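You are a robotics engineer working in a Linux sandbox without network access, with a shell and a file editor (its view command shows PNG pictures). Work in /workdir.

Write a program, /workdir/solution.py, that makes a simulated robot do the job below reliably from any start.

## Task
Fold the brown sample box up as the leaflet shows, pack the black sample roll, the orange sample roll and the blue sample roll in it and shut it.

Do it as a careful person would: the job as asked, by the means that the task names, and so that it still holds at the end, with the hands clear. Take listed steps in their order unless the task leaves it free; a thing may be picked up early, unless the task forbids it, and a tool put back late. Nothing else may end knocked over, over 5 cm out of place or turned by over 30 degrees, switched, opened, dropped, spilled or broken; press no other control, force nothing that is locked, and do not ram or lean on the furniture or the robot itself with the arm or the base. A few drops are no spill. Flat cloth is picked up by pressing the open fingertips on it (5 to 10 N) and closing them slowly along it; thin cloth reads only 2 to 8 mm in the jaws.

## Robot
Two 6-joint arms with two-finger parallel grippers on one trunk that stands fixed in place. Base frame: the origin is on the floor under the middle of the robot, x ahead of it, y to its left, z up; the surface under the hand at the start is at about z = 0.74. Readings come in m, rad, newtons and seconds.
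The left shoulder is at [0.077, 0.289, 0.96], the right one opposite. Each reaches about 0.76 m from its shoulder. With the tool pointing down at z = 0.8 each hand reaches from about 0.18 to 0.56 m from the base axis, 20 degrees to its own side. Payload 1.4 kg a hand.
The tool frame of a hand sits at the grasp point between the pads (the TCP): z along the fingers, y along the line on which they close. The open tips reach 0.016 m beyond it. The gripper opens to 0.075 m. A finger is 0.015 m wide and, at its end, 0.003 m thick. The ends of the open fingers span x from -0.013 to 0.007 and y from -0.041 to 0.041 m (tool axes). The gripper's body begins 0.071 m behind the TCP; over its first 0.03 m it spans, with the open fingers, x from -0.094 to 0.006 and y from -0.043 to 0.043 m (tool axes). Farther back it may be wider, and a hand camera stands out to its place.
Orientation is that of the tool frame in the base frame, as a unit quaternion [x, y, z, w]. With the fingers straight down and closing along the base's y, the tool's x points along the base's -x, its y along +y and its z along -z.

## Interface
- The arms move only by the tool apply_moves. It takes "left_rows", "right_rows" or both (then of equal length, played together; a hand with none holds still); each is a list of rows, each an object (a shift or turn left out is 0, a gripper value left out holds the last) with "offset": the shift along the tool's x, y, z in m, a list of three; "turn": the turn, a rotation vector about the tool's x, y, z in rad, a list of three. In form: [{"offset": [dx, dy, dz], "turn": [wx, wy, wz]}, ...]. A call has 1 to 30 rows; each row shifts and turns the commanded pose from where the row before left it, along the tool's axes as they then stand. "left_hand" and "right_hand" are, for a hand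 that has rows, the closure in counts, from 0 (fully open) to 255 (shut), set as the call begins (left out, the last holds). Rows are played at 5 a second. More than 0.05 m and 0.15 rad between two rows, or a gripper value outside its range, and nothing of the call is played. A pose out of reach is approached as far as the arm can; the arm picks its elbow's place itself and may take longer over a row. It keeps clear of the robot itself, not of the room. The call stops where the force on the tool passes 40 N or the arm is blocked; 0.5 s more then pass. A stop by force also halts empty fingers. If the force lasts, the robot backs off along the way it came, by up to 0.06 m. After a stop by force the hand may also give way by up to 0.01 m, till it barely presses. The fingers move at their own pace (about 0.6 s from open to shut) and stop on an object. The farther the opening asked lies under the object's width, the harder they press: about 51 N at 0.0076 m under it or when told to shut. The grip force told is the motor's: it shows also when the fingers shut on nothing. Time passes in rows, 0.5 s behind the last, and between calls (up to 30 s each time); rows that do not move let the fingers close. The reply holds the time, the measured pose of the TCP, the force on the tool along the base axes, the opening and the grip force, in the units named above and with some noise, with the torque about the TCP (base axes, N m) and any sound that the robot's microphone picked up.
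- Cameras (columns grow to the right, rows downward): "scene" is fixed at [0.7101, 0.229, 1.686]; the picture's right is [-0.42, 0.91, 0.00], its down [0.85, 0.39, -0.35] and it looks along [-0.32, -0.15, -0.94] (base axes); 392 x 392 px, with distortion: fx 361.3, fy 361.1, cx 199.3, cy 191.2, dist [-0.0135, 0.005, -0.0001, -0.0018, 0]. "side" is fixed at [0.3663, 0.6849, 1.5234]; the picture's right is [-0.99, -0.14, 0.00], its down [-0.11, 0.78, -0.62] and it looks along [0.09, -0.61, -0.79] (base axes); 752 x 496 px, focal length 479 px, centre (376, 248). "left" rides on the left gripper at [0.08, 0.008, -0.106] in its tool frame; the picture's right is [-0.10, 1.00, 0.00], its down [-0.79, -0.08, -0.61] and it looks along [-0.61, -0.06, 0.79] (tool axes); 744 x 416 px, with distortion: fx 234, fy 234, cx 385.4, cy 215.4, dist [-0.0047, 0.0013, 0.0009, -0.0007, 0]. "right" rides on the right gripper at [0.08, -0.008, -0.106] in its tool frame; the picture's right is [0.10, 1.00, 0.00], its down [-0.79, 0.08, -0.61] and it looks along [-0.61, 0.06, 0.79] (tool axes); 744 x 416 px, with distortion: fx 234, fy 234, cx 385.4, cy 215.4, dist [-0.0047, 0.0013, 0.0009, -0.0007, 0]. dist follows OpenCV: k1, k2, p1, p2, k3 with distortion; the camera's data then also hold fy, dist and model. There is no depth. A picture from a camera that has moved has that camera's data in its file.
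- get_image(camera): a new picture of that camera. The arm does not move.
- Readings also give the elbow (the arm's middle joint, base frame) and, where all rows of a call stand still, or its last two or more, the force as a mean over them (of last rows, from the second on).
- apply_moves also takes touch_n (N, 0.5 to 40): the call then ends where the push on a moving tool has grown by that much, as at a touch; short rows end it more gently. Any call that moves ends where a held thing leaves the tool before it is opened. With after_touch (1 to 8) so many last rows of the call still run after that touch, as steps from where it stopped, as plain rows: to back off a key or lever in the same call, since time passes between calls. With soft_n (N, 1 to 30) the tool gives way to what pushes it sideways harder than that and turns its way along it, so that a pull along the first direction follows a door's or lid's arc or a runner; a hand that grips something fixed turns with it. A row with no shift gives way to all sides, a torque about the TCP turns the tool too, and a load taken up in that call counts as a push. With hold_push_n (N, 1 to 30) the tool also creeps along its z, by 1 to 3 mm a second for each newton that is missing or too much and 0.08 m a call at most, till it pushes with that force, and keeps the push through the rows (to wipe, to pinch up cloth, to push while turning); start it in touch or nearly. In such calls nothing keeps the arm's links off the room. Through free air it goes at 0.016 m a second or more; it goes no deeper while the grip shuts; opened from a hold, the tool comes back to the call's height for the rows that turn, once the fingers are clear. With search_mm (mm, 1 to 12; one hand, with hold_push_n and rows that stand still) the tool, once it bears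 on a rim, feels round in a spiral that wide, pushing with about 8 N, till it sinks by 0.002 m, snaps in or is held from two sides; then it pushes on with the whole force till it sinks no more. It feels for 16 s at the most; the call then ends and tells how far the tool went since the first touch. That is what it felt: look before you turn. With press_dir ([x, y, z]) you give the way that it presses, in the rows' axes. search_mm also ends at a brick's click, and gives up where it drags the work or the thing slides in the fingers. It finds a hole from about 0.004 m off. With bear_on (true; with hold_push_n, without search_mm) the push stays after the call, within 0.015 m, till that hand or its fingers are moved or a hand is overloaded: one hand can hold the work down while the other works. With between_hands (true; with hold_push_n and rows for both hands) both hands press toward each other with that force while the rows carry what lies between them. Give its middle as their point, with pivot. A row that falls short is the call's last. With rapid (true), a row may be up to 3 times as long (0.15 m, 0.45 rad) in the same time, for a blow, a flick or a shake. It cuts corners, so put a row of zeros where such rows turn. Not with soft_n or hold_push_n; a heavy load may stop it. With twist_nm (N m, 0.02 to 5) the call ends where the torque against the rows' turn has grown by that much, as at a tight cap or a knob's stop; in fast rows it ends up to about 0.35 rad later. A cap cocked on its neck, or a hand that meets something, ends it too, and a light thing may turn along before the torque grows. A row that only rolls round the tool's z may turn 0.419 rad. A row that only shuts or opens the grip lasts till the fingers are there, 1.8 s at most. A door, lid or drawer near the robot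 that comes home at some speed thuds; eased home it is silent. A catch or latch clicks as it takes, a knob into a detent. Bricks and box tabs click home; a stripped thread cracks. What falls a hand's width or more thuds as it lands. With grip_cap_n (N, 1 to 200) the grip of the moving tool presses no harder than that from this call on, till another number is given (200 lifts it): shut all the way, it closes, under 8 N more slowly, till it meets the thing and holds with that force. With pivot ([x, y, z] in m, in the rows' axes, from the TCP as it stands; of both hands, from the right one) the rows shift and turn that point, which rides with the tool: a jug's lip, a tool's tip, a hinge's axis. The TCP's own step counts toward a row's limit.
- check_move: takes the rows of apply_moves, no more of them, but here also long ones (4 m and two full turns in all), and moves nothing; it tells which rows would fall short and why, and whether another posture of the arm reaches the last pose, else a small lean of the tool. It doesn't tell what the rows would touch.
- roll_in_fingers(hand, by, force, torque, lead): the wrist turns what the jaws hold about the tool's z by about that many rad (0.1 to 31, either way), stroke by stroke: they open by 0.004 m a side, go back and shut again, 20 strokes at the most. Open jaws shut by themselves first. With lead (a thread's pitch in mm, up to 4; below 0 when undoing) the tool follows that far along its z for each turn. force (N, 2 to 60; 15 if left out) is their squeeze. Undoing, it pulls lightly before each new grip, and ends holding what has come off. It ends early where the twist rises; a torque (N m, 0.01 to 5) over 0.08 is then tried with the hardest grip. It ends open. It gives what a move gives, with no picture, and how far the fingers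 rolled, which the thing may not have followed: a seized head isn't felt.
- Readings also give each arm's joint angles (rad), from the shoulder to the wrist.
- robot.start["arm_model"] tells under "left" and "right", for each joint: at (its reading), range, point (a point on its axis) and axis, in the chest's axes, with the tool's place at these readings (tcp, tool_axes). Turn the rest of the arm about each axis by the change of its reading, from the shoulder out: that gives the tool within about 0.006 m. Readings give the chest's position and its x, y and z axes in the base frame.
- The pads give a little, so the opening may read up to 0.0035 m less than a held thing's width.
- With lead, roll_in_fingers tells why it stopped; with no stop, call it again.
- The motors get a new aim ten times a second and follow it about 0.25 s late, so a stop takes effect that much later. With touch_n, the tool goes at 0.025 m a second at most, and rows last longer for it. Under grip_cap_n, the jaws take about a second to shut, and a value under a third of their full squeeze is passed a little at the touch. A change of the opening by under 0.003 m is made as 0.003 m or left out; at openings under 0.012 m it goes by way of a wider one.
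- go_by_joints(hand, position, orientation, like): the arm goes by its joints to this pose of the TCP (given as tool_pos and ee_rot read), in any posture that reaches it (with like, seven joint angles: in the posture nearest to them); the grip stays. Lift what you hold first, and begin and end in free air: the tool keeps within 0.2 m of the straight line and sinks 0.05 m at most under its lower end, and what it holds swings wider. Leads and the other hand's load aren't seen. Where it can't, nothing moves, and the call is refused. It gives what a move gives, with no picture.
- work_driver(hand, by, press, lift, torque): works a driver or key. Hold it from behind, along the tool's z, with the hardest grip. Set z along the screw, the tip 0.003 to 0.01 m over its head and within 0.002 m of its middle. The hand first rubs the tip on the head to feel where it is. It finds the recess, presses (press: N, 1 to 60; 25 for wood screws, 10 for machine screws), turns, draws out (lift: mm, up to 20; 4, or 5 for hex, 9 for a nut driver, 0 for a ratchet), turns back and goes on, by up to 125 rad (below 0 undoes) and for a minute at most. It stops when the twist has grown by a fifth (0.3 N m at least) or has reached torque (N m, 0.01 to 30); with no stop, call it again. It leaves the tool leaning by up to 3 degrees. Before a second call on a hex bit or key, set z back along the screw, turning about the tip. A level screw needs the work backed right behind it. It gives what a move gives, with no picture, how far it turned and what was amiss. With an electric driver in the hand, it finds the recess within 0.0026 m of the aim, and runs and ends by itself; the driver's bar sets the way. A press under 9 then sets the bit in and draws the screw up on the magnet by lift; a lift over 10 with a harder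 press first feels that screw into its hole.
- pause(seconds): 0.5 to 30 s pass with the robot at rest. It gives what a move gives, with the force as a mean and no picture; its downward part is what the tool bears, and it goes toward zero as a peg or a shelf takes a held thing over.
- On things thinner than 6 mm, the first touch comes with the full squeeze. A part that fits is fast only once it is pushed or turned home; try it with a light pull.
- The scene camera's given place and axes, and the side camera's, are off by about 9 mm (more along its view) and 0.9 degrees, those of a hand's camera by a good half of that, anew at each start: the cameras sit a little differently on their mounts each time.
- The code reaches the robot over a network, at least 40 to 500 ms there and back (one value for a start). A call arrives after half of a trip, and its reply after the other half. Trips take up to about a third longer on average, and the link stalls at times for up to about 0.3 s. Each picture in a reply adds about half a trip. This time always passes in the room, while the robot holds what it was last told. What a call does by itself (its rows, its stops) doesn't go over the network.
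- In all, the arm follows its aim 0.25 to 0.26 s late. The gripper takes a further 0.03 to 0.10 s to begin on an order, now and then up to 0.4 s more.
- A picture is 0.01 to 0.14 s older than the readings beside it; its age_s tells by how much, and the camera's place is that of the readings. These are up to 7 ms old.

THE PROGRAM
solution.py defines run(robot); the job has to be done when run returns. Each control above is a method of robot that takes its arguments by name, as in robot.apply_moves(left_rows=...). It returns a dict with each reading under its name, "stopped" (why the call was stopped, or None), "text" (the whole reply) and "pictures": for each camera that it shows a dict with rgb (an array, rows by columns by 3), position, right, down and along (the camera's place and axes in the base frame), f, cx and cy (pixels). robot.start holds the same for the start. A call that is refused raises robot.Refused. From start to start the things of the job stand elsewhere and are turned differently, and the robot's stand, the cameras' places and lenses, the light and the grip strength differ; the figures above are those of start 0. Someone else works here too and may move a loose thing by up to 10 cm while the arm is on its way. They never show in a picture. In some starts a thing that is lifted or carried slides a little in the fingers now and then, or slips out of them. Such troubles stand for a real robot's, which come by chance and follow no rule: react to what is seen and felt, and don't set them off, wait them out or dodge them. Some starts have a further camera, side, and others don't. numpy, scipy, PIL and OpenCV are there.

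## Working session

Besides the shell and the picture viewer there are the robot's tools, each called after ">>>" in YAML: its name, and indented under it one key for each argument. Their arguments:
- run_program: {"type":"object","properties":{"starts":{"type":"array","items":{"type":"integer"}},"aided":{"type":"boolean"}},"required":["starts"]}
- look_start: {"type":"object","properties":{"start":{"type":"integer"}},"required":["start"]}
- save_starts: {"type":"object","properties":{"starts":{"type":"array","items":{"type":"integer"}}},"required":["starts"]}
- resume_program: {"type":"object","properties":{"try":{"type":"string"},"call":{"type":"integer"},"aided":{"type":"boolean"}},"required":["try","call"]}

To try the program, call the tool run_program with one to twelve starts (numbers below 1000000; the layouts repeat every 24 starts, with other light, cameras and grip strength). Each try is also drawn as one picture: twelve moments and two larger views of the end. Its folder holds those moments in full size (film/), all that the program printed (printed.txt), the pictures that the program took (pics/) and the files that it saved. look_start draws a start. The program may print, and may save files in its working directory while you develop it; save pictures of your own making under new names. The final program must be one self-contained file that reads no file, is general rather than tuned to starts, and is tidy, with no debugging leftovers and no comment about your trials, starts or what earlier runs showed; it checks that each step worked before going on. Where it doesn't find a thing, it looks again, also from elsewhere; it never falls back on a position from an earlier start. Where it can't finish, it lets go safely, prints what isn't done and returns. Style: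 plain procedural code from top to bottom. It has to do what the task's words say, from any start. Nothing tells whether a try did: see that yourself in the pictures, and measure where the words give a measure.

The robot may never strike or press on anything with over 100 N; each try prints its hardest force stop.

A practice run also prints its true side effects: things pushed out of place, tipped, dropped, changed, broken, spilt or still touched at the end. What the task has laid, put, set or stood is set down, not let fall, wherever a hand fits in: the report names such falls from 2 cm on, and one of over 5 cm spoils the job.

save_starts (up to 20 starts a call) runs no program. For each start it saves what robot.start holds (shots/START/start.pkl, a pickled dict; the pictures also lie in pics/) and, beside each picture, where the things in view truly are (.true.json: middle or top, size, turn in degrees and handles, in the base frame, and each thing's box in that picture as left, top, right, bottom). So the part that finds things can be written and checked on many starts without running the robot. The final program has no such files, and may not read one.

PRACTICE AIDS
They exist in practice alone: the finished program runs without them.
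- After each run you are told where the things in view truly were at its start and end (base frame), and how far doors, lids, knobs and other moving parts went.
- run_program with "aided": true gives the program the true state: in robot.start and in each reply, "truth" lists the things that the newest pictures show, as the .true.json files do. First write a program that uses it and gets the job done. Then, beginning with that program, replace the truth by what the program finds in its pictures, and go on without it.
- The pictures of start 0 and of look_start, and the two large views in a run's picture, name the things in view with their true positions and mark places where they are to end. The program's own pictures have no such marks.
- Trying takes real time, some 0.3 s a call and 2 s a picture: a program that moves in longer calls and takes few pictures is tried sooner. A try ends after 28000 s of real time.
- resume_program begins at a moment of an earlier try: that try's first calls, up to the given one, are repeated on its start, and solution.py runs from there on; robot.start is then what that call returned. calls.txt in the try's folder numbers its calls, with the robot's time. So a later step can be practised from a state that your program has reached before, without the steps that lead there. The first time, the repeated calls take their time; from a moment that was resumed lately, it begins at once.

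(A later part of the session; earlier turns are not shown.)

```bash
cd /workdir && cat src/g_lid.py src/i_run.py src/z_dev.py
```

```text
# ------------------------------------------------------------------ the back wall, and the lid's wings and flap

LID, WINGS = ('back wall', 'lid'), ('right lid wing', 'left lid wing')
NOSE = spin(X, 25, np.array([0, -0.088, 0]))
FLAP_GRIPS = grips_on((0, 0.3), -90 + np.array([0, 15, -15, 30, -30]))


def lid_tilt():
    return now.folds['back wall'] + now.folds['lid']


def front_holds():
    tools = np.array([tip_at((u, -0.083, 0.018), downward(yaw, pitch)) for pitch in (15, 0, 28)
                      for u in (0, -0.03) for yaw in (0, 180)])
    return np.stack([tools, tools @ BACK, shift(-0.015 * Z) @ tools, NOSE @ tools], 1)


def hold_front(*needs):
    """Grip the finished front wall, carry the box to where it suits the needs, and press it on the table."""
    if now.hold is None:
        move_box_for(('right', front_holds()))
        park('left')
        tool = front_holds()[best_way('right', front_holds())[0], 0]
        take('right', 'floor', tool)
        now.hold = tool
    needs = (*needs, ('right', np.array([[now.hold, shift(-0.015 * Z) @ now.hold, NOSE @ now.hold]])))
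    if better_place(*needs) is not None:
        move('right', command_for('right', now.hold))
        look('right')
        carry_for('right', now.hold, *needs)
    bear_down()


def bear_down():
    move('right', pushing('right', now.hold, -14 * Z), step=0.012)


def release_front():
    move('right', reading('right'))
    let_go('right', in_box('right'), 0.03)
    now.hold = None


def led(panel, grip, stages):
    """Tool poses that lead a held panel through stages of the lid's tilt and its own angle."""
    return [frame(panel, {**now.folds, 'back wall': tilt - now.folds['lid'], panel: angle}) @ grip for tilt, angle in stages]


def with_ends(tools):
    return [tools[0] @ BACK, *tools, tools[-1] @ BACK]


def swing_ways():
    first = NOSE @ frame('lid flap', {**now.folds, 'lid flap': now.folds['lid flap'] + SLACK})
    stages = [(tilt, 0) for tilt in (45, 58, 70, 83, 97, 80, 62)]
    return np.array([with_ends([first @ grip, *led('lid flap', grip, stages)]) for grip in FLAP_GRIPS])


def raise_back_wall():
    """The right hand tips the box forward, so that the left can take the lid by its flap and swing it up."""
    hold_front(('left', swing_ways()))
    way = swing_ways()[best_way('left', swing_ways(), other_arm('left'))[0]]
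    move('right', *[command_for('right', shift(0.003 * Z) @ blend(now.hold, NOSE @ now.hold, part)) for part in (0, 1)])
    flat, now.box = now.box, now.box @ NOSE
    expect(5, {panel: now.folds[panel] for panel in LID})
    take('left', 'lid flap', inverse(NOSE) @ way[1], 0.04)
    now.seen['left'], now.box = now.seen['left'] @ inverse(NOSE), flat
    move('left', command_for('left', blend(way[1], way[2], 0.5)))
    move('right', command_for('right', now.hold))
    bear_down()
    overbend('left', way, 30, 8)
    expect(8, {'back wall': 36, 'lid': 10, 'lid flap': 0})
    let_go('left', way[-2])


def lid_is_up(tilt):
    overlook('left', LID)
    return lid_tilt() > tilt


def wing_ways(wing, last):
    su, first = np.sign(PANELS[wing][1][0]), now.folds[wing] + 10
    turns = [*(first + (last - first) * np.array([0, 0.2, 0.4, 0.6, 0.8, 1, 0.8])), rest_after(wing, last)]
    grips = [grips_on((0.094 * su, 0.257), [-90 - su * slant])[int((su > 0) == camera_in)]
             for camera_in, slant in ((True, 20), (True, 10), (True, 30), (True, 0), (False, 35), (False, 48))]
    return np.array([with_ends(led(wing, grip, zip(lid_tilt() + rise * np.array([0, 0.5, 0.9, 1, 1, 1, 1, 0.6]), turns)))
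                     for grip in grips for rise in (15, 0, 30)])


def flap_ways(last):
    turns = [*np.linspace(now.folds['lid flap'] + SLACK, last, 6), 115, 90]
    return np.array([with_ends(led('lid flap', grip, zip([*np.linspace(lid_tilt(), low, 6), low + 10, lid_tilt() - 5], turns)))
                     for low in (28, 20) for grip in FLAP_GRIPS])


def fold_in_air(panel, ways, last):
    """Take a panel of the raised lid by its faces, turn it well past square and keep it there a while."""
    hold_front(('left', ways[:, ::2]), ('left', ways))
    way = ways[best_way('left', ways, other_arm('left'))[0]]
    take('left', panel, way[1], 0.045)
    overbend('left', way, 30 if last > 125 else 0.5, 8)
    expect(8, {panel: rest_after(panel, last), **{each: now.folds[each] for each in LID}})
    let_go('left', way[-2])


def fold_wings(enough):
    for wing in [wing for wing in WINGS if now.folds[wing] < enough]:
        aim = OVERBENT + 2 + 2 * now.attempt
        if now.folds[wing] < 40 and rate_places(('left', wing_ways(wing, aim)[:, ::2]), ('right', front_holds())).max() < 0.3:
            fold_in_air(wing, wing_ways(wing, 100), 100)
            overlook('left', WINGS)
        fold_in_air(wing, wing_ways(wing, aim), aim)
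        overlook('left', WINGS)


def fold_flap():
    aim = OVERBENT + 2 * now.attempt
    fold_in_air('lid flap', flap_ways(aim), aim)


# ------------------------------------------------------------------ pushing the lid

LID_PUSHES = [(lean, aside) for lean in (48, 38) for aside in (10, 0, 25)]


def lid_push(first, last, lean, aside):
    """The shut fingers follow one spot on the back of the lid: their poses, and the directions in which they push."""
    tools, pushes = [], []
    for tilt in np.arange(first, last + 1, 3):
        back = min(0.8 * tilt, 86)
        lid = frame('lid', {'back wall': back, 'lid': tilt - back})
        leant = np.interp(tilt, (60, 130), (lean, 22))
        spot = (0, 0.25, -0.002 - 0.04 * max(sin(110 - tilt - leant), 0))
        tools.append(tip_at(carried(lid, spot), spin(-X, leant) @ downward(0, aside)))
        pushes.append(lid[:3, :3] @ (Z - np.interp(tilt, (60, 100, 140, 175), (0, 0.5, 0.5, 0)) * Y))
    return np.array(tools), np.array(pushes)


def lid_push_ways():
    ways = [lid_push(35, 180, *each)[0][::8] for each in LID_PUSHES]
    return np.array([[shift(0, 0.06, 0.07) @ way[0], shift(0.03 * Y) @ way[0], *way] for way in ways])


def push_lid(last):
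    """Push the lid forward, as hard as the hand's lag asks for, till it is there or sticks. The poses so far."""
    tools, pushes = lid_push(min(lid_tilt(), 110), last, *LID_PUSHES[best_way('left', lid_push_ways())[0]])
    approach('left', shift(0, 0.06, 0.07) @ tools[0], 0)
    move('left', command_for('left', shift(0.035 * Y) @ tools[0]))
    tips, done, force, stride, most = carried(tools, TIP), 0, 2, 4, 6
    for _ in tools:
        aim = min(done + stride, len(tools) - 1)
        move('left', pushing('left', tools[aim], force * pushes[aim]), step=0.015)
        before, tip = done, tip_in_box('left')
        done = np.linalg.norm(tips[:aim + stride] - tip, axis=1).argmin()
        if done >= len(tools) - 2 or (force >= most and done <= before):
            break
        force = np.clip(force + np.clip(200 * (tips[aim] - tip) @ pushes[aim], -2, 2), 0, most)
    return tools[:done + 1]


def leave_lid(tools):
    """Back along the way that the lid was pushed, so that it cannot spring."""
    move('left', *[command_for('left', shift(0.004 * Z) @ tool) for tool in tools[::-3]],
         command_for('left', shift(0, 0.05, 0.05) @ tools[0]), step=0.02)


def stop_ways():
    tools = np.array([tip_at((0, -0.094, 0.014), leaning(yaw, -90 + aside, lean))
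                      for lean in (35, 25) for aside in (0, -25, 25) for yaw in (0, 90, 45)])
    return np.stack([tools, shift(0, -0.02, 0.06) @ tools], 1)


def closing_needs():
    return [('left', lid_push_ways()), ('right', stop_ways())]


def bend_lid_up():
    """While the box is still held, bend the lid well forward, so that it will stand up out of the way."""
    hold_front(*closing_needs(), *[('right', packing_ways(slot)) for slot in SLOTS])
    tools = push_lid(124)
    wait(30)
    leave_lid(tools)
    expect(8, {'back wall': 47, 'lid': 13})


def tuck_flap(stop):
    """The flap stands on the front wall: push it in, ever harder, till the lid sinks under the left hand."""
    settle('right', command_for('right', shift(0, -0.003, 0.036) @ stop), 4)
    ready, inward = now.command['right'], now.box[:3, 1]
    height = tip_in_box('left')[2]
    for push in range(0, 17, 2):
        move('right', loaded('right', shift(0.012 * inward) @ ready, push * inward), step=0.008)
        if tip_in_box('left')[2] < height - 0.007:
            break
    move('right', ready)


def shut_lid():
    """The right fingers keep the box from sliding while the left hand pushes the lid over and down."""
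    if better_place(*closing_needs()) is not None:
        hold_front(*closing_needs())
        release_front()
    stop, above = stop_ways()[best_way('right', stop_ways())[0]]
    approach('right', above, 0)
    settle('right', command_for('right', stop), 4)
    tools = push_lid(180)
    if tip_in_box('left')[2] < 0.08:
        if tip_in_box('left')[2] > 0.05:
            tuck_flap(stop)
        down = shift(0, 0, 0.042 - carried(tools[-1], TIP)[2]) @ tools[-1]
        move('left', *[pushing('left', down, -push * Z) for push in (4, 8)], step=0.008)
        wait(20)
    shut = tip_in_box('left')[2] < 0.05
    leave_lid(tools[-(1 + len(tools) // 2):] if shut else tools)
    move('right', command_for('right', above))
    expect(12, {'back wall': 90, 'lid': 88} if shut else {'back wall': 52, 'lid': 35})


# ------------------------------------------------------------------ the job

ATTEMPTS = 5


def get_ready(robot):
    """Measure the fingers in their cameras, find the blank and chart the table."""
    now.robot, now.reply = robot, robot.start
    now.command = {hand: reading(hand) for hand in SIGN}
    now.cast, now.seen, now.rolls, now.hold, now.clicked, now.attempt, now.lost = {}, {}, {}, None, False, 0, False
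    now.folds, now.doubts = dict.fromkeys(NAMES[1:], 0), dict.fromkeys(NAMES[1:], 0.3)
    now.inside = now.apart = np.ones(MAP_SHAPE)
    views = {camera: view_of(camera, robot.start['pictures'][camera]) for camera in CAMERAS}
    now.tips = {hand: find_tips(hand, views[hand]) for hand in SIGN}
    views = [hide_arms(view, camera) for camera, view in views.items()]
    now.box = lying_at(place_of(find_box(views[0], ANYWHERE)[0]))
    survey()
    chart_table(views + [picture(camera) for camera in CAMERAS])
    now.doubts = dict.fromkeys(NAMES[1:], 1.5)


def let_all_go():
    """Set down what is held, open the jaws and draw both hands back."""
    now.hold = None
    for hand in SIGN:
        move(hand, reading(hand))
    if holds_roll('right'):
        drop = carried(reading('right') @ shift(now.tips['right']), TIP)[2] - TABLE - 0.008
        move('right', shift(-drop * Z) @ reading('right'), step=0.008)
    for hand in SIGN:
        if reading(hand)[2, 3] < 0.94:
            set_jaws(hand, min(opening(hand) + 0.02, 0.075))
            move(hand, reading(hand) @ BACK, shift(0.03 * Z) @ reading(hand) @ BACK, step=0.015)


def carry_out(words, panels, action, check):
    """Do one step and check it. After a mishap: let go, look at everything anew and try again."""
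    for now.attempt in range(ATTEMPTS):
        try:
            if now.lost:
                let_all_go()
                expect(30, {panel: now.folds[panel] for panel in panels})
                survey()
                now.lost = False
                if check():
                    return
            action()
            if check():
                return
            print(f'To {words} did not work at once.')
        except (Stuck, now.robot.Refused) as trouble:
            print(f'Trouble when trying to {words}: {trouble}')
            now.lost = True
    raise Stuck(f'I could not {words}')


def fold_pack_and_shut():
    carry_out('find the rolls', (), lambda: [locate_roll(roll) for roll in ROLLS], lambda: len(now.rolls) == len(ROLLS))
    carry_out('move the rolls out of the way', (), clear_rolls, rolls_are_clear)
    carry_out('fold the side walls up', SIDES + BACK_EARS + FRONT_EARS, fold_sides, lambda: stand('left', SIDES, *SIDES_SQUARE))
    carry_out('fold the back ears in', BACK_EARS, lambda: fold_ears('left', BACK_EARS, 150, 82),
              lambda: stand('right', BACK_EARS, 82))
    carry_out('fold the front ears in', FRONT_EARS, lambda: fold_ears('right', FRONT_EARS, 144, 78),
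              lambda: stand('left', FRONT_EARS, 78))
    carry_out('raise the front wall', STRIP, tip_box, lambda: stand('right', STRIP[:1], 20))
    carry_out('roll the inner wall over', STRIP, roll_front_wall_over, front_wall_holds)
    carry_out('raise the back wall', LID, raise_back_wall, lambda: lid_is_up(35))
    carry_out("fold the lid's wings in", LID + WINGS, lambda: fold_wings(84), lambda: stand('left', WINGS, 84))
    carry_out("fold the lid's flap in", (*LID, 'lid flap'), fold_flap, lambda: stand('left', ['lid flap'], 78))
    carry_out('stand the lid up', LID, bend_lid_up, lambda: lid_is_up(48))
    for roll, slot in zip(ROLLS, SLOTS):
        carry_out(f'pack the {roll} roll', (), lambda: pack(roll, slot), lambda: is_packed(roll))
    carry_out('shut the lid', LID, shut_lid, lambda: lid_is_up(170))


def run(robot):
    try:
        get_ready(robot)
        fold_pack_and_shut()
    except Stuck as why:
        print(f'The job is not done: {why}, nor any step after that.')
    for _ in range(2):
        try:
            if now.lost or now.hold is not None:
                let_all_go()
            for hand in SIGN:
                park(hand)
            return
        except (Stuck, robot.Refused):
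            now.lost = True


# ================= development overlay: only logs
import pickle, base64, time, builtins
np.set_printoptions(precision=3, suppress=True, linewidth=200)
SH={'left side':'LS','right side':'RS','left front ear':'LFE','right front ear':'RFE','left back ear':'LBE','right back ear':'RBE','front wall':'FW','wall top':'WT','inner wall':'IW','back wall':'BW','lid':'LID','lid flap':'FL','left lid wing':'LW','right lid wing':'RW'}
TR = {}; DRY = False; DEV = SimpleNamespace(step=0, first=0, last=99, tmax=2400, sights=[], fresh=set(), t0=time.process_time())
class Enough(Exception): pass
class Spy:
    def __init__(s, robot, n): s.r = robot; s.n = n; s.start = robot.start; s.Refused = robot.Refused; s.note(robot.start, 'start')
    def note(s, r, name):
        tr = r.get('truth')
        if tr:
            new = {t['name'].replace('brown sample box', '').strip(): t for t in (tr['things'] if isinstance(tr, dict) else tr)}; TR.update(new); DEV.fresh = set(new)
            if 'lid' in new and 'back wall' not in new and '' in new and not new['']['tilt'] > 6: guess_bw()
        with open('log.pkl', 'ab') as f: pickle.dump((s.n, name, {k: v for k, v in r.items() if k not in ('pictures', 'truth')}, dict(getattr(now, 'command', {})), dict(TR)), f)
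        ex = [l for l in r['text'].split('\n') if l and not l.startswith(('left_', 'right_', 'chest', 't:', 'stopped')) and 'allow a turn' not in l and 'stops so far' not in l]
        if name not in ('get_image', 'start', 'pause') and (ex or r['stopped']): print('   |', s.n, name[:2], str(r['stopped'] or '')[:80], ' / '.join(ex)[:150])
    def __getattr__(s, name):
        def call(**kw):
            if now.reply['t'] > DEV.tmax: raise Enough
            s.n += 1; r = getattr(s.r, name)(**kw); s.note(r, name); return r
        return call
def guess_bw():
    p = carried(inverse(tbox()), TR['lid']['pivot']); TR['back wall'] = {'now': float(np.degrees(np.arctan2(p[2] - 0.0015 - 2 * (TR['']['centre'][2] - 0.7415), p[1] - 0.0866)))}; DEV.fresh.add('back wall')
def tfolds(): return {k: TR[k]['now'] if k in TR else 0 for k in SH}
def tbox(): return lying_at([*TR['']['centre'][:2], TR['']['yaw']])
def ints(v): return str(np.round(v).astype(int).tolist()).replace(' ', '')
def state(every=False):
    T = tfolds() if TR else now.folds; s = []
    for k in SH:
        t, e = T[k], now.folds[k]; new = k in DEV.fresh or not TR
        if (every and max(abs(t), abs(e)) > 2.5) or abs(t - DEV.told.get(k, 0)) > 3.5 or (new and abs(t - e) > 5):
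            s.append(f'{SH[k]}{t:.0f}' + ('' if new else '?') + (f'/{e:.0f}' if abs(t - e) > 1.5 else '')); DEV.told[k] = t
    return ' '.join(s)
DEV.told = {}
def tell(tag='', hand=None, every=False):
    s = f"{now.robot.n} t{now.reply['t']:.0f} {tag} {state(every)} box{ints(place_of(tbox() if '' in TR else now.box) * [1000, 1000, 1])}"
    if '' in TR: s += (' tilt%d' % TR['']['tilt'] if TR['']['tilt'] > 2 else '') + ' e' + ints((place_of(now.box) - place_of(tbox())) * [1000, 1000, 1])
    if hand in now.seen: s += f" tip{ints(tip_in_box(hand) * 1000)} w{opening(hand) * 1000:.1f} F{ints(now.box[:3, :3].T @ now.reply[hand + '_contact_force'])}"
    print(s)
def print(*a):
    if DRY: return builtins.print(*a)
    with open('out.txt', 'a') as f: builtins.print(*[round(x, 2) if isinstance(x, float) else x for x in a], file=f)
    if a and isinstance(a[0], str) and a[0].startswith(('The job', 'Trouble', 'To ', 'END')): builtins.print(a[0][:150])
def snapshot(): return {k: v for k, v in vars(now).items() if k not in ('robot', 'reply', 'view')}
def mark(name): pickle.dump((now.robot.n, snapshot(), TR, DEV.step), open(f'state_{name}.pkl', 'wb'))
def traced(name, hand=None):
    f = globals()[name]
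    def g(*a, **k):
        r = f(*a, **k); tell(' ' + name + ''.join(' ' + SH.get(x, x) for x in a if isinstance(x, str) and x not in SIGN), a[0] if a and isinstance(a[0], str) and a[0] in SIGN else hand); return r
    globals()[name] = g
_look, _see, _carry_out, _ready, _run, _best, _see_roll, _locate = look, see_box, carry_out, get_ready, run, best_way, see_roll, locate_roll
def see_box(*a):
    r = _see(*a); DEV.sights.append(r[-1]); return r
def look(hand, afresh=False):
    DEV.sights = []; before = pickle.dumps({k: v for k, v in snapshot().items() if k not in ('inside', 'apart')}); r = _look(hand, afresh)
    with open('looks.pkl', 'ab') as f: pickle.dump((now.robot.n, hand, afresh, before, now.reply | {'pictures': None, 'truth': None}, dict(TR), set(DEV.fresh), r, dict(now.folds), now.seen[hand], DEV.sights), f)
    if not r or max(DEV.sights) < 0.7: tell(f'  LOOK {r} q{np.round(DEV.sights, 2).tolist()}', hand)
    return r
def best_way(hand, ways, near=None):
    r = _best(hand, ways, near); import sys; who = sys._getframe(1).f_code.co_name
    if r[1] < 0.15 and who[0] != '<' and who != 'best_ear_way': print('   poor way', who, hand, r[0], round(r[1], 2))
    return r
def roll_error(roll, spot): return ints((spot - TR[roll + ' sample roll']['centre'] + 0.0125 * Z) * 1000) if roll + ' sample roll' in TR else ''
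def see_roll(roll, spot):
    r = _see_roll(roll, spot); print('  see_roll', now.robot.n, roll, ints(r[:3, 3] * 1000), 'e', roll_error(roll, r[:3, 3])); return r
def locate_roll(roll):
    _locate(roll); print('  locate', roll, ints(now.rolls[roll] * 1000), 'e', roll_error(roll, now.rolls[roll]))
def carry_out(words, *a):
    DEV.step += 1
    if DEV.step <= DEV.first: return
    if DEV.step > DEV.last: raise Enough
    _carry_out(words, *a); tell(f'== {DEV.step} {words} a{now.attempt} cpu{time.process_time() - DEV.t0:.0f}:', every=True); mark(DEV.step)
def get_ready(robot):
    if not STATE:
        now.reply = robot.start; _ready(Spy(robot, 0)); return tell('ready')
    n, st, tr, DEV.first = pickle.loads(base64.b64decode(STATE)); vars(now).update(st); TR.update(tr); DEV.told = tfolds()
    now.reply = robot.start; now.robot = Spy(robot, n)
    if 'left_tool_pos' not in now.reply: now.reply = now.robot.r.pause(seconds=0.5)
def run(robot):
    try: _run(robot)
    except Enough: pass
    print(f"END step {DEV.step} t{now.reply['t']:.0f} " + state(True))
for n in 'drag_to hold_down take carry_for overbend let_go nudge_blank heave_blank overlook survey press_wall_top pick_roll set_roll_down push_lid leave_lid tuck_flap let_all_go'.split():
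    traced(n, {'nudge_blank': 'left', 'heave_blank': 'left', 'push_lid': 'left', 'tuck_flap': 'left', 'press_wall_top': 'right', 'pick_roll': 'right'}.get(n))
```

```bash
cd /workdir && cat src/e_fold.py src/h_rolls.py
```

```text
# ------------------------------------------------------------------ sliding the blank

SIDES = ('right side', 'left side')
BACK_EARS, FRONT_EARS = ('left back ear', 'right back ear'), ('left front ear', 'right front ear')


def drag_to(hand, goal):
    """Press on a side wall and its ear, which are small enough to turn on the table, and slide toward goal."""
    push, parts = 11, np.linspace(0, 1, 7)
    flattest = min(now.folds[side] for side in SIDES)
    spots = [(0.101 * su, 0.08 * sv, CARD) for su, side in zip((-1, 1), SIDES[::-1]) for sv in (-1, 1)
             if now.folds[side] < flattest + 10]
    tools = np.array([tip_at(spot, downward(yaw, pitch)) for pitch in (0, 15, -15, 28, -28) for yaw in (0, 180)
                      for spot in spots])
    start = place_of(now.box)
    boxes = lying_at(start + np.outer(parts, goal - start))
    suits = np.minimum.accumulate(rate(hand, boxes, np.stack([shift(Z * z) @ tools for z in (-0.012, 0.05)], 1)))
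    reached = (suits > 0.25).sum(0)
    worth = reached + np.minimum(suits[reached - 1, np.arange(len(tools))], 0.6) - 6 * rank(tools)
    tool, count = tools[worth.argmax()], reached[worth.argmax()]
    if count < 2:
        raise Stuck('the blank lies where I cannot slide it')
    approach(hand, shift(Z * 0.05) @ tool, 0.055)
    move(hand, command_for(hand, shift(Z * 0.01) @ tool))
    look(hand)
    move(hand, pushing(hand, tool, -push * Z), step=0.01)
    boxes = boxes[:count] @ inverse(boxes[0]) @ now.seen[hand]
    spot = carried(boxes @ tool, TIP)
    ahead = 0.3 * (spot[-1] - spot[0]) / np.linalg.norm(spot[-1] - spot[0])
    move(hand, *[loaded(hand, command_for(hand, tool, box), push * (ahead - Z)) for box in boxes[1:]],
         step=0.015, turn_step=0.07)
    for _ in range(4):
        aim, read = command_for(hand, tool, boxes[-1]), reading(hand)
        short, turn = (carried(aim, TIP) - carried(read, TIP)) * [1, 1, 0], np.degrees(turn_between(read, aim)[2])
        if np.linalg.norm(short) < 0.005 and abs(turn) < 2:
            break
        move(hand, shift(short) @ spin(Z, turn, carried(now.command[hand], TIP)) @ now.command[hand], step=0.015)
    now.box, now.seen[hand] = lying_at(place_of(boxes[-1])), boxes[-1]
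    withdraw(hand, 0.07)
    see_again(hand)


def drag_for(*needs):
    for _ in range(5):
        place = better_place(*needs)
        if place is None:
            break
        park('right')
        drag_to('left', place)


# ------------------------------------------------------------------ holding the card down

def hold_ways(u, v, headings):
    """Ways to stand the shut fingers on a spot of the card, leaning out toward one of the headings."""
    tools = np.array([tip_at((u, v, CARD), leaning(yaw, toward, lean))
                      for toward in headings for lean in (20, 30, 10) for yaw in range(0, 360, 30)])
    return np.stack([shift(Z * z) @ tools for z in (0, 0.06, -0.015)], 1)


def clear_of(ways, gaps, enough):
    """The ways whose gap is wide enough, or else those that come nearest to it."""
    return ways[gaps >= min(enough, gaps.max() - 0.001)]


def floor_holds(v):
    ways = hold_ways(0, v, 90 * np.sign(v) + np.array([0, 30, -30]))
    return clear_of(ways, clearance(ways[:, 0], 0, surface(now.folds, BACK_EARS + FRONT_EARS)), 0.005)


def hold_down(hand, ways, work, force):
    """Press the card on the table, clear of the poses at which the other hand will work."""
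    tool, above, _ = ways[best_way(hand, ways, arm_balls(OTHER[hand], now.box @ work).reshape(-1, 4))[0]]
    park(OTHER[hand])
    approach(hand, above, 0)
    settle(hand, command_for(hand, shift(0.012 * Z) @ tool))
    move(hand, pushing(hand, tool, force * Z), pushing(hand, tool, force), step=0.012)


# ------------------------------------------------------------------ holding card by its faces

BACK = shift(-0.045 * Z)
OVERBENT, SLACK = 148, 15


def grips_on(spot, headings):
    """Tool poses in the flat blank, with the fingertips at a spot and the card between the pads."""
    return np.array([tip_at((*spot, CARD / 2), pose_of((0, 0, 0), np.c_[np.cross(up, heading(h)), up, heading(h)]))
                     for h in headings for up in (Z, -Z)])


def grip_held(hand, panel):
    held = inverse(frame(panel, now.folds)) @ in_box(hand)
    return grips_on(carried(held, TIP)[:2], [np.degrees(np.arctan2(held[1, 2], held[0, 2]))])[int(held[2, 1] < 0)]


def rest_after(panel, angle):
    """Where a crease springs back to when it has been bent to this angle."""
    return np.clip(now.folds[panel], 0.61 * angle - 2, 1.39 * angle + 9)


def turning(panel, grips, first, last):
    """For each grip: backed off, at the panel, turning it from first to last, back to its rest, and backed off."""
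    rest = rest_after(panel, last)
    angles = (*np.linspace(first, last, 6), (last + rest) / 2, rest)
    tools = np.array([frame(panel, {**now.folds, panel: angle}) for angle in angles]) @ grips[:, None]
    entry = tools[:, :1].copy()
    entry[..., :3, 3] += carried(frame(panel, now.folds) @ grips[:, None], TIP) - carried(entry, TIP)
    return np.concatenate([entry @ BACK, entry, tools, tools[:, -1:] @ BACK], 1)


def take(hand, panel, tool, width=0.03):
    """Bring the open jaws over a panel, following it if it is seen elsewhere, and shut them on it."""
    grip = inverse(frame(panel, now.folds)) @ tool
    approach(hand, tool @ BACK, width)
    settle(hand, command_for(hand, frame(panel, now.folds) @ grip @ shift(-0.03 * Z)))
    look(hand)
    correct(hand, command_for(hand, frame(panel, now.folds) @ grip), 6)
    shut_on_card(hand)


def shut_on_card(hand):
    set_jaws(hand, 0, 60, 4)
    if opening(hand) < 0.001:
        raise Stuck('the fingers shut on nothing')


def let_go(hand, tool, width=0.025):
    set_jaws(hand, width)
    move(hand, command_for(hand, tool @ BACK))
    look(hand)


def overbend(hand, way, seconds, most, bent=None):
    """Lead a held panel along its way, keep it a while at the farthest, and bring it back to its rest."""
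    move(hand, *[command_for(hand, tool) for tool in way[2:-3]])
    if bent:
        expect(6, bent)
        look(hand)
    correct(hand, command_for(hand, way[-4]), most)
    wait(seconds)
    move(hand, *[command_for(hand, tool) for tool in way[-3:-1]])


def carry_for(hand, tool, *needs):
    """With the box held at this tool pose, bring it to the best place for what comes next."""
    start = place_of(now.box)
    worth = rate_places(*needs)
    places = PLACES[worth > 0]
    boxes = lying_at(start + np.array([0.33, 0.67, 1])[:, None, None] * (places - start))
    holdable = rate(hand, boxes, np.array([[tool, tool @ BACK]]))[..., 0].min(0)
    worth = np.minimum(worth[worth > 0], 2 * holdable) - detour(places)
    if len(places) and holdable[worth.argmax()] > 0:
        held = inverse(now.box) @ command_for(hand, tool)
        boxes = boxes[:, worth.argmax()]
        move(hand, *(shift(0.003 * Z) @ boxes @ held), boxes[-1] @ held, step=0.02, turn_step=0.1)
        now.box, now.seen[hand] = boxes[-1], boxes[-1] @ inverse(now.box) @ now.seen[hand]


def wall_grips(slants):
    """Grips on the standing side walls, with room for the fingers beside ears that are folded in."""
    tools = np.array([frame(side, {side: np.clip(now.folds[side], 72, 90)}) @ grip
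                      for slant, v in slants for su, side in zip((1, -1), SIDES)
                      if now.folds[side] > min(max(now.folds[each] for each in SIDES) - 1, 50)
                      for grip in grips_on((0.099 * su, v), [90 + 90 * su + su * slant])])
    ears = surface(now.folds, ['lid', *[ear for ear in BACK_EARS + FRONT_EARS if now.folds[ear] > 40]])
    return clear_of(tools, clearance(tools @ shift(0.008 * Z), 0.03, ears), 0.004)


def side_at(tool):
    return SIDES[int(tool[0, 3] < 0)]


def move_box_for(*needs):
    """Take the box by a side wall and set it where it suits the needs."""
    for _ in range(3):
        place = better_place(*needs)
        if place is None:
            break
        tools = wall_grips([(slant, v) for slant in (0, 20, -20) for v in (0.03, -0.03)])
        ways, boxes = np.stack([tools, tools @ BACK], 1), lying_at(np.linspace(place_of(now.box), place, 5))
        worth = {hand: np.minimum.accumulate(rate(hand, boxes, ways)).clip(0, 0.5).sum(0) - rank(ways) for hand in SIGN}
        hand = max(SIGN, key=lambda hand: worth[hand].max())
        tool = tools[worth[hand].argmax()]
        park(OTHER[hand])
        take(hand, side_at(tool), tool)
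        carry_for(hand, tool, *needs)
        let_go(hand, tool, 0.03)


# ------------------------------------------------------------------ the side walls

WIDE = 0.034
SIDES_SQUARE = 82, 93
HEAVES = [(lean, yaw, pitch) for lean in (20, 12) for yaw, pitch in ((-90, 12), (-90, 0), (-90, 24), (90, -12), (90, -24))]
NUDGE, HEAVE = np.array([0, 4, 10, 16, 22, 28]), np.array([3.5, 8, 15, 25, 35, 45, 55, 64])


def heaved(angle):
    """The blank, turned up about the crease of its left side wall."""
    return inverse(frame('left side', {'left side': angle}))


def edge_pad(angle, yaw, lean, pitch, up=0.0):
    """Open jaws, leant out over the right side wall; the outer pad meets its cut edge, so far up from the tip."""
    spot = carried(heaved(angle), (0.1198, 0.02, 0.0005))
    return tip_at(spot, spin(Y, lean) @ downward(yaw, pitch), TIP - up * Z - Y * sin(yaw) * WIDE / 2)


def heave_ways():
    """Above the edge; pressing on it while the blank is nudged up; under it while the blank is heaved up."""
    return np.array([[shift(0.012, 0, 0.05) @ edge_pad(0, yaw, lean, pitch),
                      *[edge_pad(angle, yaw, 12 - 0.3 * angle, pitch) for angle in NUDGE],
                      *[edge_pad(angle, yaw, lean, pitch, np.interp(angle, (4, 50), (0.012, 0.017))) for angle in HEAVE]]
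                     for lean, yaw, pitch in HEAVES])


def clamp_ways():
    ways = hold_ways(-0.094, -0.03, (-135, -110, -160))
    lifted = np.vstack([carried(heaved(angle), surface({}, ['floor', 'front wall', 'inner wall'])) for angle in (35, 70)])
    return clear_of(ways, clearance(ways[:, 0], 0, lifted), 0.004)


def nudge_blank(above, tools):
    """Friction on the cut edge lifts the blank far enough for the crease to keep it a little off the table."""
    approach('left', above, WIDE, 0.8)
    settle('left', command_for('left', shift(0.01, 0, 0.008) @ tools[0]))
    look('left')
    move('left', *[pushing('left', tools[0], force) for force in (-4 * Z, -7 * X - 3 * Z)], step=0.012)
    up = [pushing('left', tool, heaved(angle)[:3, :3] @ (Z - 7 * X)) for tool, angle in zip(tools, NUDGE)]
    move('left', *up, step=0.025)
    move('left', *up[:1:-1], command_for('left', shift(0.02 * X) @ tools[2]), step=0.02)


def heave_blank():
    """Clamp the left side wall and heave the blank up by its other edge, which ends between the left fingers."""
    ways = heave_ways()
    drag_for(('left', ways[:, ::2]), ('right', clamp_ways()))
    index = best_way('left', ways)[0]
    above, nudges, heaves = np.split(ways[index], [1, 1 + len(NUDGE)])
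    hold_down('right', clamp_ways(), ways[index], -20 * Z + 3 * X)
    expect(5, {'left side': 0})
    nudge_blank(above[0], nudges)
    move('left', command_for('left', shift(0.02, 0, 0.006) @ heaves[0]))
    move('left', pushing('left', shift(0.016 * X) @ heaves[0], -2 * Z), step=0.012)
    for tool, angle in zip(heaves, HEAVE):
        push = heaved(angle)[:3, :3] @ (Z - np.interp(angle, (15, 55), (4, 0)) * X)
        move('left', pushing('left', tool, push), step=0.015)
    shut_on_card('left')
    _, yaw, pitch = HEAVES[index]
    grip = grips_on((0.103, 0.02), [180 - pitch * sin(yaw)])[int(yaw < 0)]
    lower = [command_for('left', heaved(angle) @ frame('right side', {'right side': fold}) @ grip)
             for angle, fold in ((68, 8), (40, 38), (20, 60), (0, 82))]
    move('left', lower[0])
    wait(15)
    move('left', lower[1])
    move('right', reading('right'), command_for('right', shift(-0.01, -0.03, 0.06) @ in_box('right')))
    park('right')
    move('left', *lower[2:])
    expect(10, {'left side': 35, 'right side': 80})
    see_again('left')


def side_grips(side):
    su = np.sign(PANELS[side][1][0])
    return np.vstack([grips_on((0.102 * su, v), [90 + 90 * su + slant])
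                      for slant in (0, 15, -15, 30, -30) for v in (0, -0.04)])


def side_takes(side):
    return turning(side, side_grips(side), min(now.folds[side] + SLACK, 90), 90)[:, [0, 1, 4, 7]]


def fold_held_side(side, last):
    """Bend a side wall far past square, or back if it leans in; the table keeps the floor from following."""
    way = turning(side, grip_held('left', side)[None], 90, last)[0]
    carry_for('left', way[2], ('left', way[None, 2:]))
    overbend('left', shift(-0.002 * Z) @ way, 20 if last > 90 else 0.5, 4)
    expect(5, {side: 88})
    expect(12, {ear: -18 for ear in BACK_EARS + FRONT_EARS if PANELS[ear][0] == side})
    other_is_up = min(now.folds[each] for each in SIDES) > 70
    carry_for('left', way[-2], *(ear_needs('left', BACK_EARS) if other_is_up else
                                 [('left', side_takes(min(SIDES, key=now.folds.get)))]))
    let_go('left', way[-2])


def fold_side(side):
    last = 58 if now.folds[side] > 90 else OVERBENT + 2 * now.attempt
    move_box_for(('left', side_takes(side)))
    takes, turns = side_takes(side), turning(side, side_grips(side), 90, last)[:, [2, 5, 7]]
    suits = np.minimum(rate('left', now.box, takes), 0.4) - rank(takes)
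    for i in np.argsort(-suits)[:6]:
        suits[i] += 1 + min(rate_places(('left', turns[i:i + 1])).max(), 0.4)
    park('right')
    take('left', side, takes[suits.argmax(), 1])
    move('left', *[command_for('left', tool) for tool in takes[suits.argmax(), 2:]])
    expect(6, {side: 88})
    see_again('left')
    fold_held_side(side, last)


def fold_sides():
    crooked = [side for side in SIDES if not SIDES_SQUARE[0] <= now.folds[side] <= SIDES_SQUARE[1]]
    if now.folds['right side'] < 35:
        heave_blank()
        fold_held_side('right side', OVERBENT)
        crooked = ['left side']
    for side in crooked:
        fold_side(side)


# ------------------------------------------------------------------ the ears

def ear_ways(ear, first, last):
    su, sv = np.sign(PANELS[ear][1])
    grips = grips_on((0.099 * su, 0.113 * sv), 90 + 90 * su + su * sv * np.array([12, 0, 24, -10]))
    ways = turning(ear, grips, first, last)
    return clear_of(ways, clearance(ways[:, -4], CARD, surface(now.folds, [PANELS[ear][0]])), 0.002)


def ear_needs(hand, ears):
    return [*[(hand, ear_ways(ear, -8, OVERBENT)[:, [2, 4, 6, 7]]) for ear in ears],
            (OTHER[hand], floor_holds(-0.108 * SIGN[hand]))]


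def best_ear_way(hand, ear, aim, near=None):
    """The best way to turn an ear, and how far it leads: to the aim, or as far as the wrist can in one go."""
    for last in (aim, 125, 100, 75):
        ways = ear_ways(ear, now.folds[ear] + SLACK, last)
        index, suits = best_way(hand, ways, near)
        if suits > 0.05:
            break
    return ways[index], last


def fold_ears(hand, ears, aim, enough):
    """One hand presses the floor on the table; the other takes each ear from above and turns it far in."""
    ears = [ear for ear in ears if now.folds[ear] < enough]
    if not ears:
        return
    aim += 2 * now.attempt
    move_box_for(*ear_needs(hand, ears))
    work = np.vstack([best_ear_way(hand, ear, aim)[0] for ear in ears])
    hold_down(OTHER[hand], floor_holds(-0.108 * SIGN[hand]), work, -18 * Z)
    for ear in ears:
        for _ in range(2):
            way, last = best_ear_way(hand, ear, aim, other_arm(hand))
            rest = rest_after(ear, last)
            take(hand, ear, way[1])
            overbend(hand, way, 15 if last == aim else 0.5, 8, {ear: last})
            expect(8, {ear: rest})
            let_go(hand, way[-2])
            if last == aim:
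                break
    withdraw(hand, 0.02)
    park(hand)
    withdraw(OTHER[hand])


# ------------------------------------------------------------------ the rolls

SLOTS = ((0, 0.035), (0.035, -0.03), (-0.035, -0.03))
ASIDE = grid(np.arange(0.28, 0.6, 0.02), (-0.32, -0.34, -0.36), [TABLE])
AROUND = grid(np.arange(-0.05, 0.051, 0.003), np.arange(-0.05, 0.051, 0.003), [0])


def roll_grips(pitches, yaws=(0, 20, -20, 40, -40, 60, -60, 90, -90)):
    """Ways to grip a roll, about its foot: at it and above it."""
    tools = np.array([tip_at((0.008 + pitch / 1e4) * Z, downward(yaw, pitch)) for pitch in pitches for yaw in yaws])
    return np.stack([tools, shift(0.07 * Z) @ tools], 1)


def rate_grips(ways, spots):
    return rate('right', np.array([shift(spot) for spot in spots]), ways)


def locate_roll(roll):
    """Find a roll on the table: from above it, or else with the right hand's camera from several places."""
    park('right')
    for camera, y in (('scene', None), ('right', None), ('right', -0.25), ('right', -0.05)):
        if y:
            travel('right', shift(0.38, y, 0.93) @ downward(0), 0.9)
        spot, like = find_roll(picture(camera), roll, CELLS[now.inside.ravel() > 0])
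        if like > 0.62:
            now.rolls[roll] = spot
            return
    raise Stuck(f'no camera shows the {roll} roll')


def see_roll(roll, spot):
    view = picture('right')
    spot, like = find_roll(view, roll, spot + AROUND)
    if like < 0.4:
        raise Stuck(f'the {roll} roll is not where it should be')
    return shift(fit_roll(view, roll, spot))


def pick_roll(roll, ways):
    """Grip the roll by the best of these ways. Gives that grip, and the roll's foot as the hand saw it."""
    spot = now.rolls[roll]
    others = [other + ROLL_RADIUS * CIRCLE + z * Z for name, other in now.rolls.items() if name != roll for z in (0.01, 0.025)]
    gaps = clearance(shift(spot) @ ways[:, 0], 0.075, np.vstack([*others, carried(now.box, surface(now.folds)) - 0.006 * Z]))
    suits = np.minimum(rate_grips(ways, [spot])[0], 0.5) + np.minimum(gaps, 0.008) / 0.015 - rank(ways)
    grip, above = ways[suits.argmax()]
    set_jaws('right', 0.075, rows=1)
    travel('right', command_for('right', above, shift(spot)))
    foot = see_roll(roll, spot)
    settle('right', command_for('right', shift(0.03 * Z) @ grip, foot))
    foot = see_roll(roll, foot[:3, 3])
    correct('right', command_for('right', grip, foot), 4)
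    set_jaws('right', 0, 15, 6)
    if not holds_roll('right'):
        raise Stuck(f'the fingers missed the {roll} roll')
    return grip, foot


def set_roll_down(tool):
    """Lower the held roll till it bears on what is under it, open the jaws a little and rise."""
    correct('right', shift(0.012 * Z) @ tool, 4)
    move('right', loaded('right', shift(-0.014 * Z) @ now.command['right'], -3 * Z), step=0.008)
    move('right', reading('right'))
    set_jaws('right', 0.066)
    withdraw('right')


def set_aside(roll):
    """Carry a roll, low over the table, to a free spot on the right where the hand can take it upright."""
    ways, spot = roll_grips((0, 15, 28, 38, 44, 50)), now.rolls[roll]
    free = [(on_map(now.inside, ASIDE) - 0.04) / 0.03, (apart(ASIDE) - 0.05) / 0.03,
            rate_grips(roll_grips((0, 15)), ASIDE).max(1) - 0.2,
            *[(np.linalg.norm(ASIDE - other, axis=1) - 0.075) / 0.03 for name, other in now.rolls.items() if name != roll]]
    worth = np.minimum(rate_grips(ways, ASIDE), np.minimum(np.min(free, 0), 0.4)[:, None])
    usable = worth.max(0) > min(0.2, worth.max() - 0.05)
    grip, foot = pick_roll(roll, ways[usable])
    worth = np.minimum(rate_grips(np.array([[grip]]), ASIDE)[:, 0], np.minimum(np.min(free, 0), 0.4))
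    goal = ASIDE[(worth - 0.5 * np.linalg.norm(ASIDE - spot, axis=1)).argmax()]
    here, there = command_for('right', grip, foot), command_for('right', grip, shift(*goal[:2], foot[2, 3]))
    move('right', shift(0.04 * Z) @ here, shift(0.04 * Z) @ there, step=0.02)
    set_roll_down(there)
    now.rolls[roll] = goal


def easy_to_take(spot):
    return rate_grips(roll_grips((0, 15)), [spot]).max() > 0.2


def in_the_way(roll):
    return now.rolls[roll][1] > -0.275 or not easy_to_take(now.rolls[roll])


def clear_rolls():
    for roll in sorted(now.rolls, key=lambda roll: now.rolls[roll][0]):
        if in_the_way(roll):
            set_aside(roll)


def rolls_are_clear():
    for roll in ROLLS:
        locate_roll(roll)
    return not any(in_the_way(roll) for roll in ROLLS)


def packing_ways(slot, pitches=(0, 15)):
    return shift(*slot, CARD) @ roll_grips(pitches, (0, 15, -15))


def pack(roll, slot):
    """Carry a roll low up to the box, lift it just over the front wall and set it down on the floor."""
    if now.hold is not None:
        release_front()
    if better_place(('right', packing_ways(slot))) is not None:
        hold_front(*closing_needs(), ('right', packing_ways(slot)))
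        release_front()
    park('left')
    locate_roll(roll)
    if not easy_to_take(now.rolls[roll]):
        set_aside(roll)
    pitch = max((0, 15), key=lambda pitch: min(best_way('right', packing_ways(slot, [pitch]))[1], 0.3,
                                               rate_grips(roll_grips([pitch]), [now.rolls[roll]]).max()))
    tool = packing_ways(slot, [pitch])[best_way('right', packing_ways(slot, [pitch]))[0], 0]
    grip, foot = pick_roll(roll, roll_grips([pitch]))
    now.seen['right'] = shift(0, 0, foot[2, 3] - TABLE) @ now.box
    before = shift(0, -0.15 - slot[1], 0) @ tool
    move('right', command_for('right', shift(0.038 * Z) @ grip, foot), command_for('right', shift(0.035 * Z) @ before), step=0.02)
    look('right', afresh=True)
    correct('right', command_for('right', shift(0.05 * Z) @ before), 4)
    move('right', trailed('right', command_for('right', shift(0.05 * Z) @ tool), 4), step=0.02)
    look('right')
    correct('right', command_for('right', shift(0.04 * Z) @ tool), 4)
    set_roll_down(command_for('right', tool))


def is_packed(roll):
    overlook('right', ['floor'])
    spots = carried(now.seen['right'], grid(np.arange(-0.056, 0.057, 0.003), np.arange(-0.056, 0.063, 0.003), [CARD]))
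    if find_roll(now.view, roll, spots)[1] < 0.4:
        return False
    del now.rolls[roll]
    return True
```

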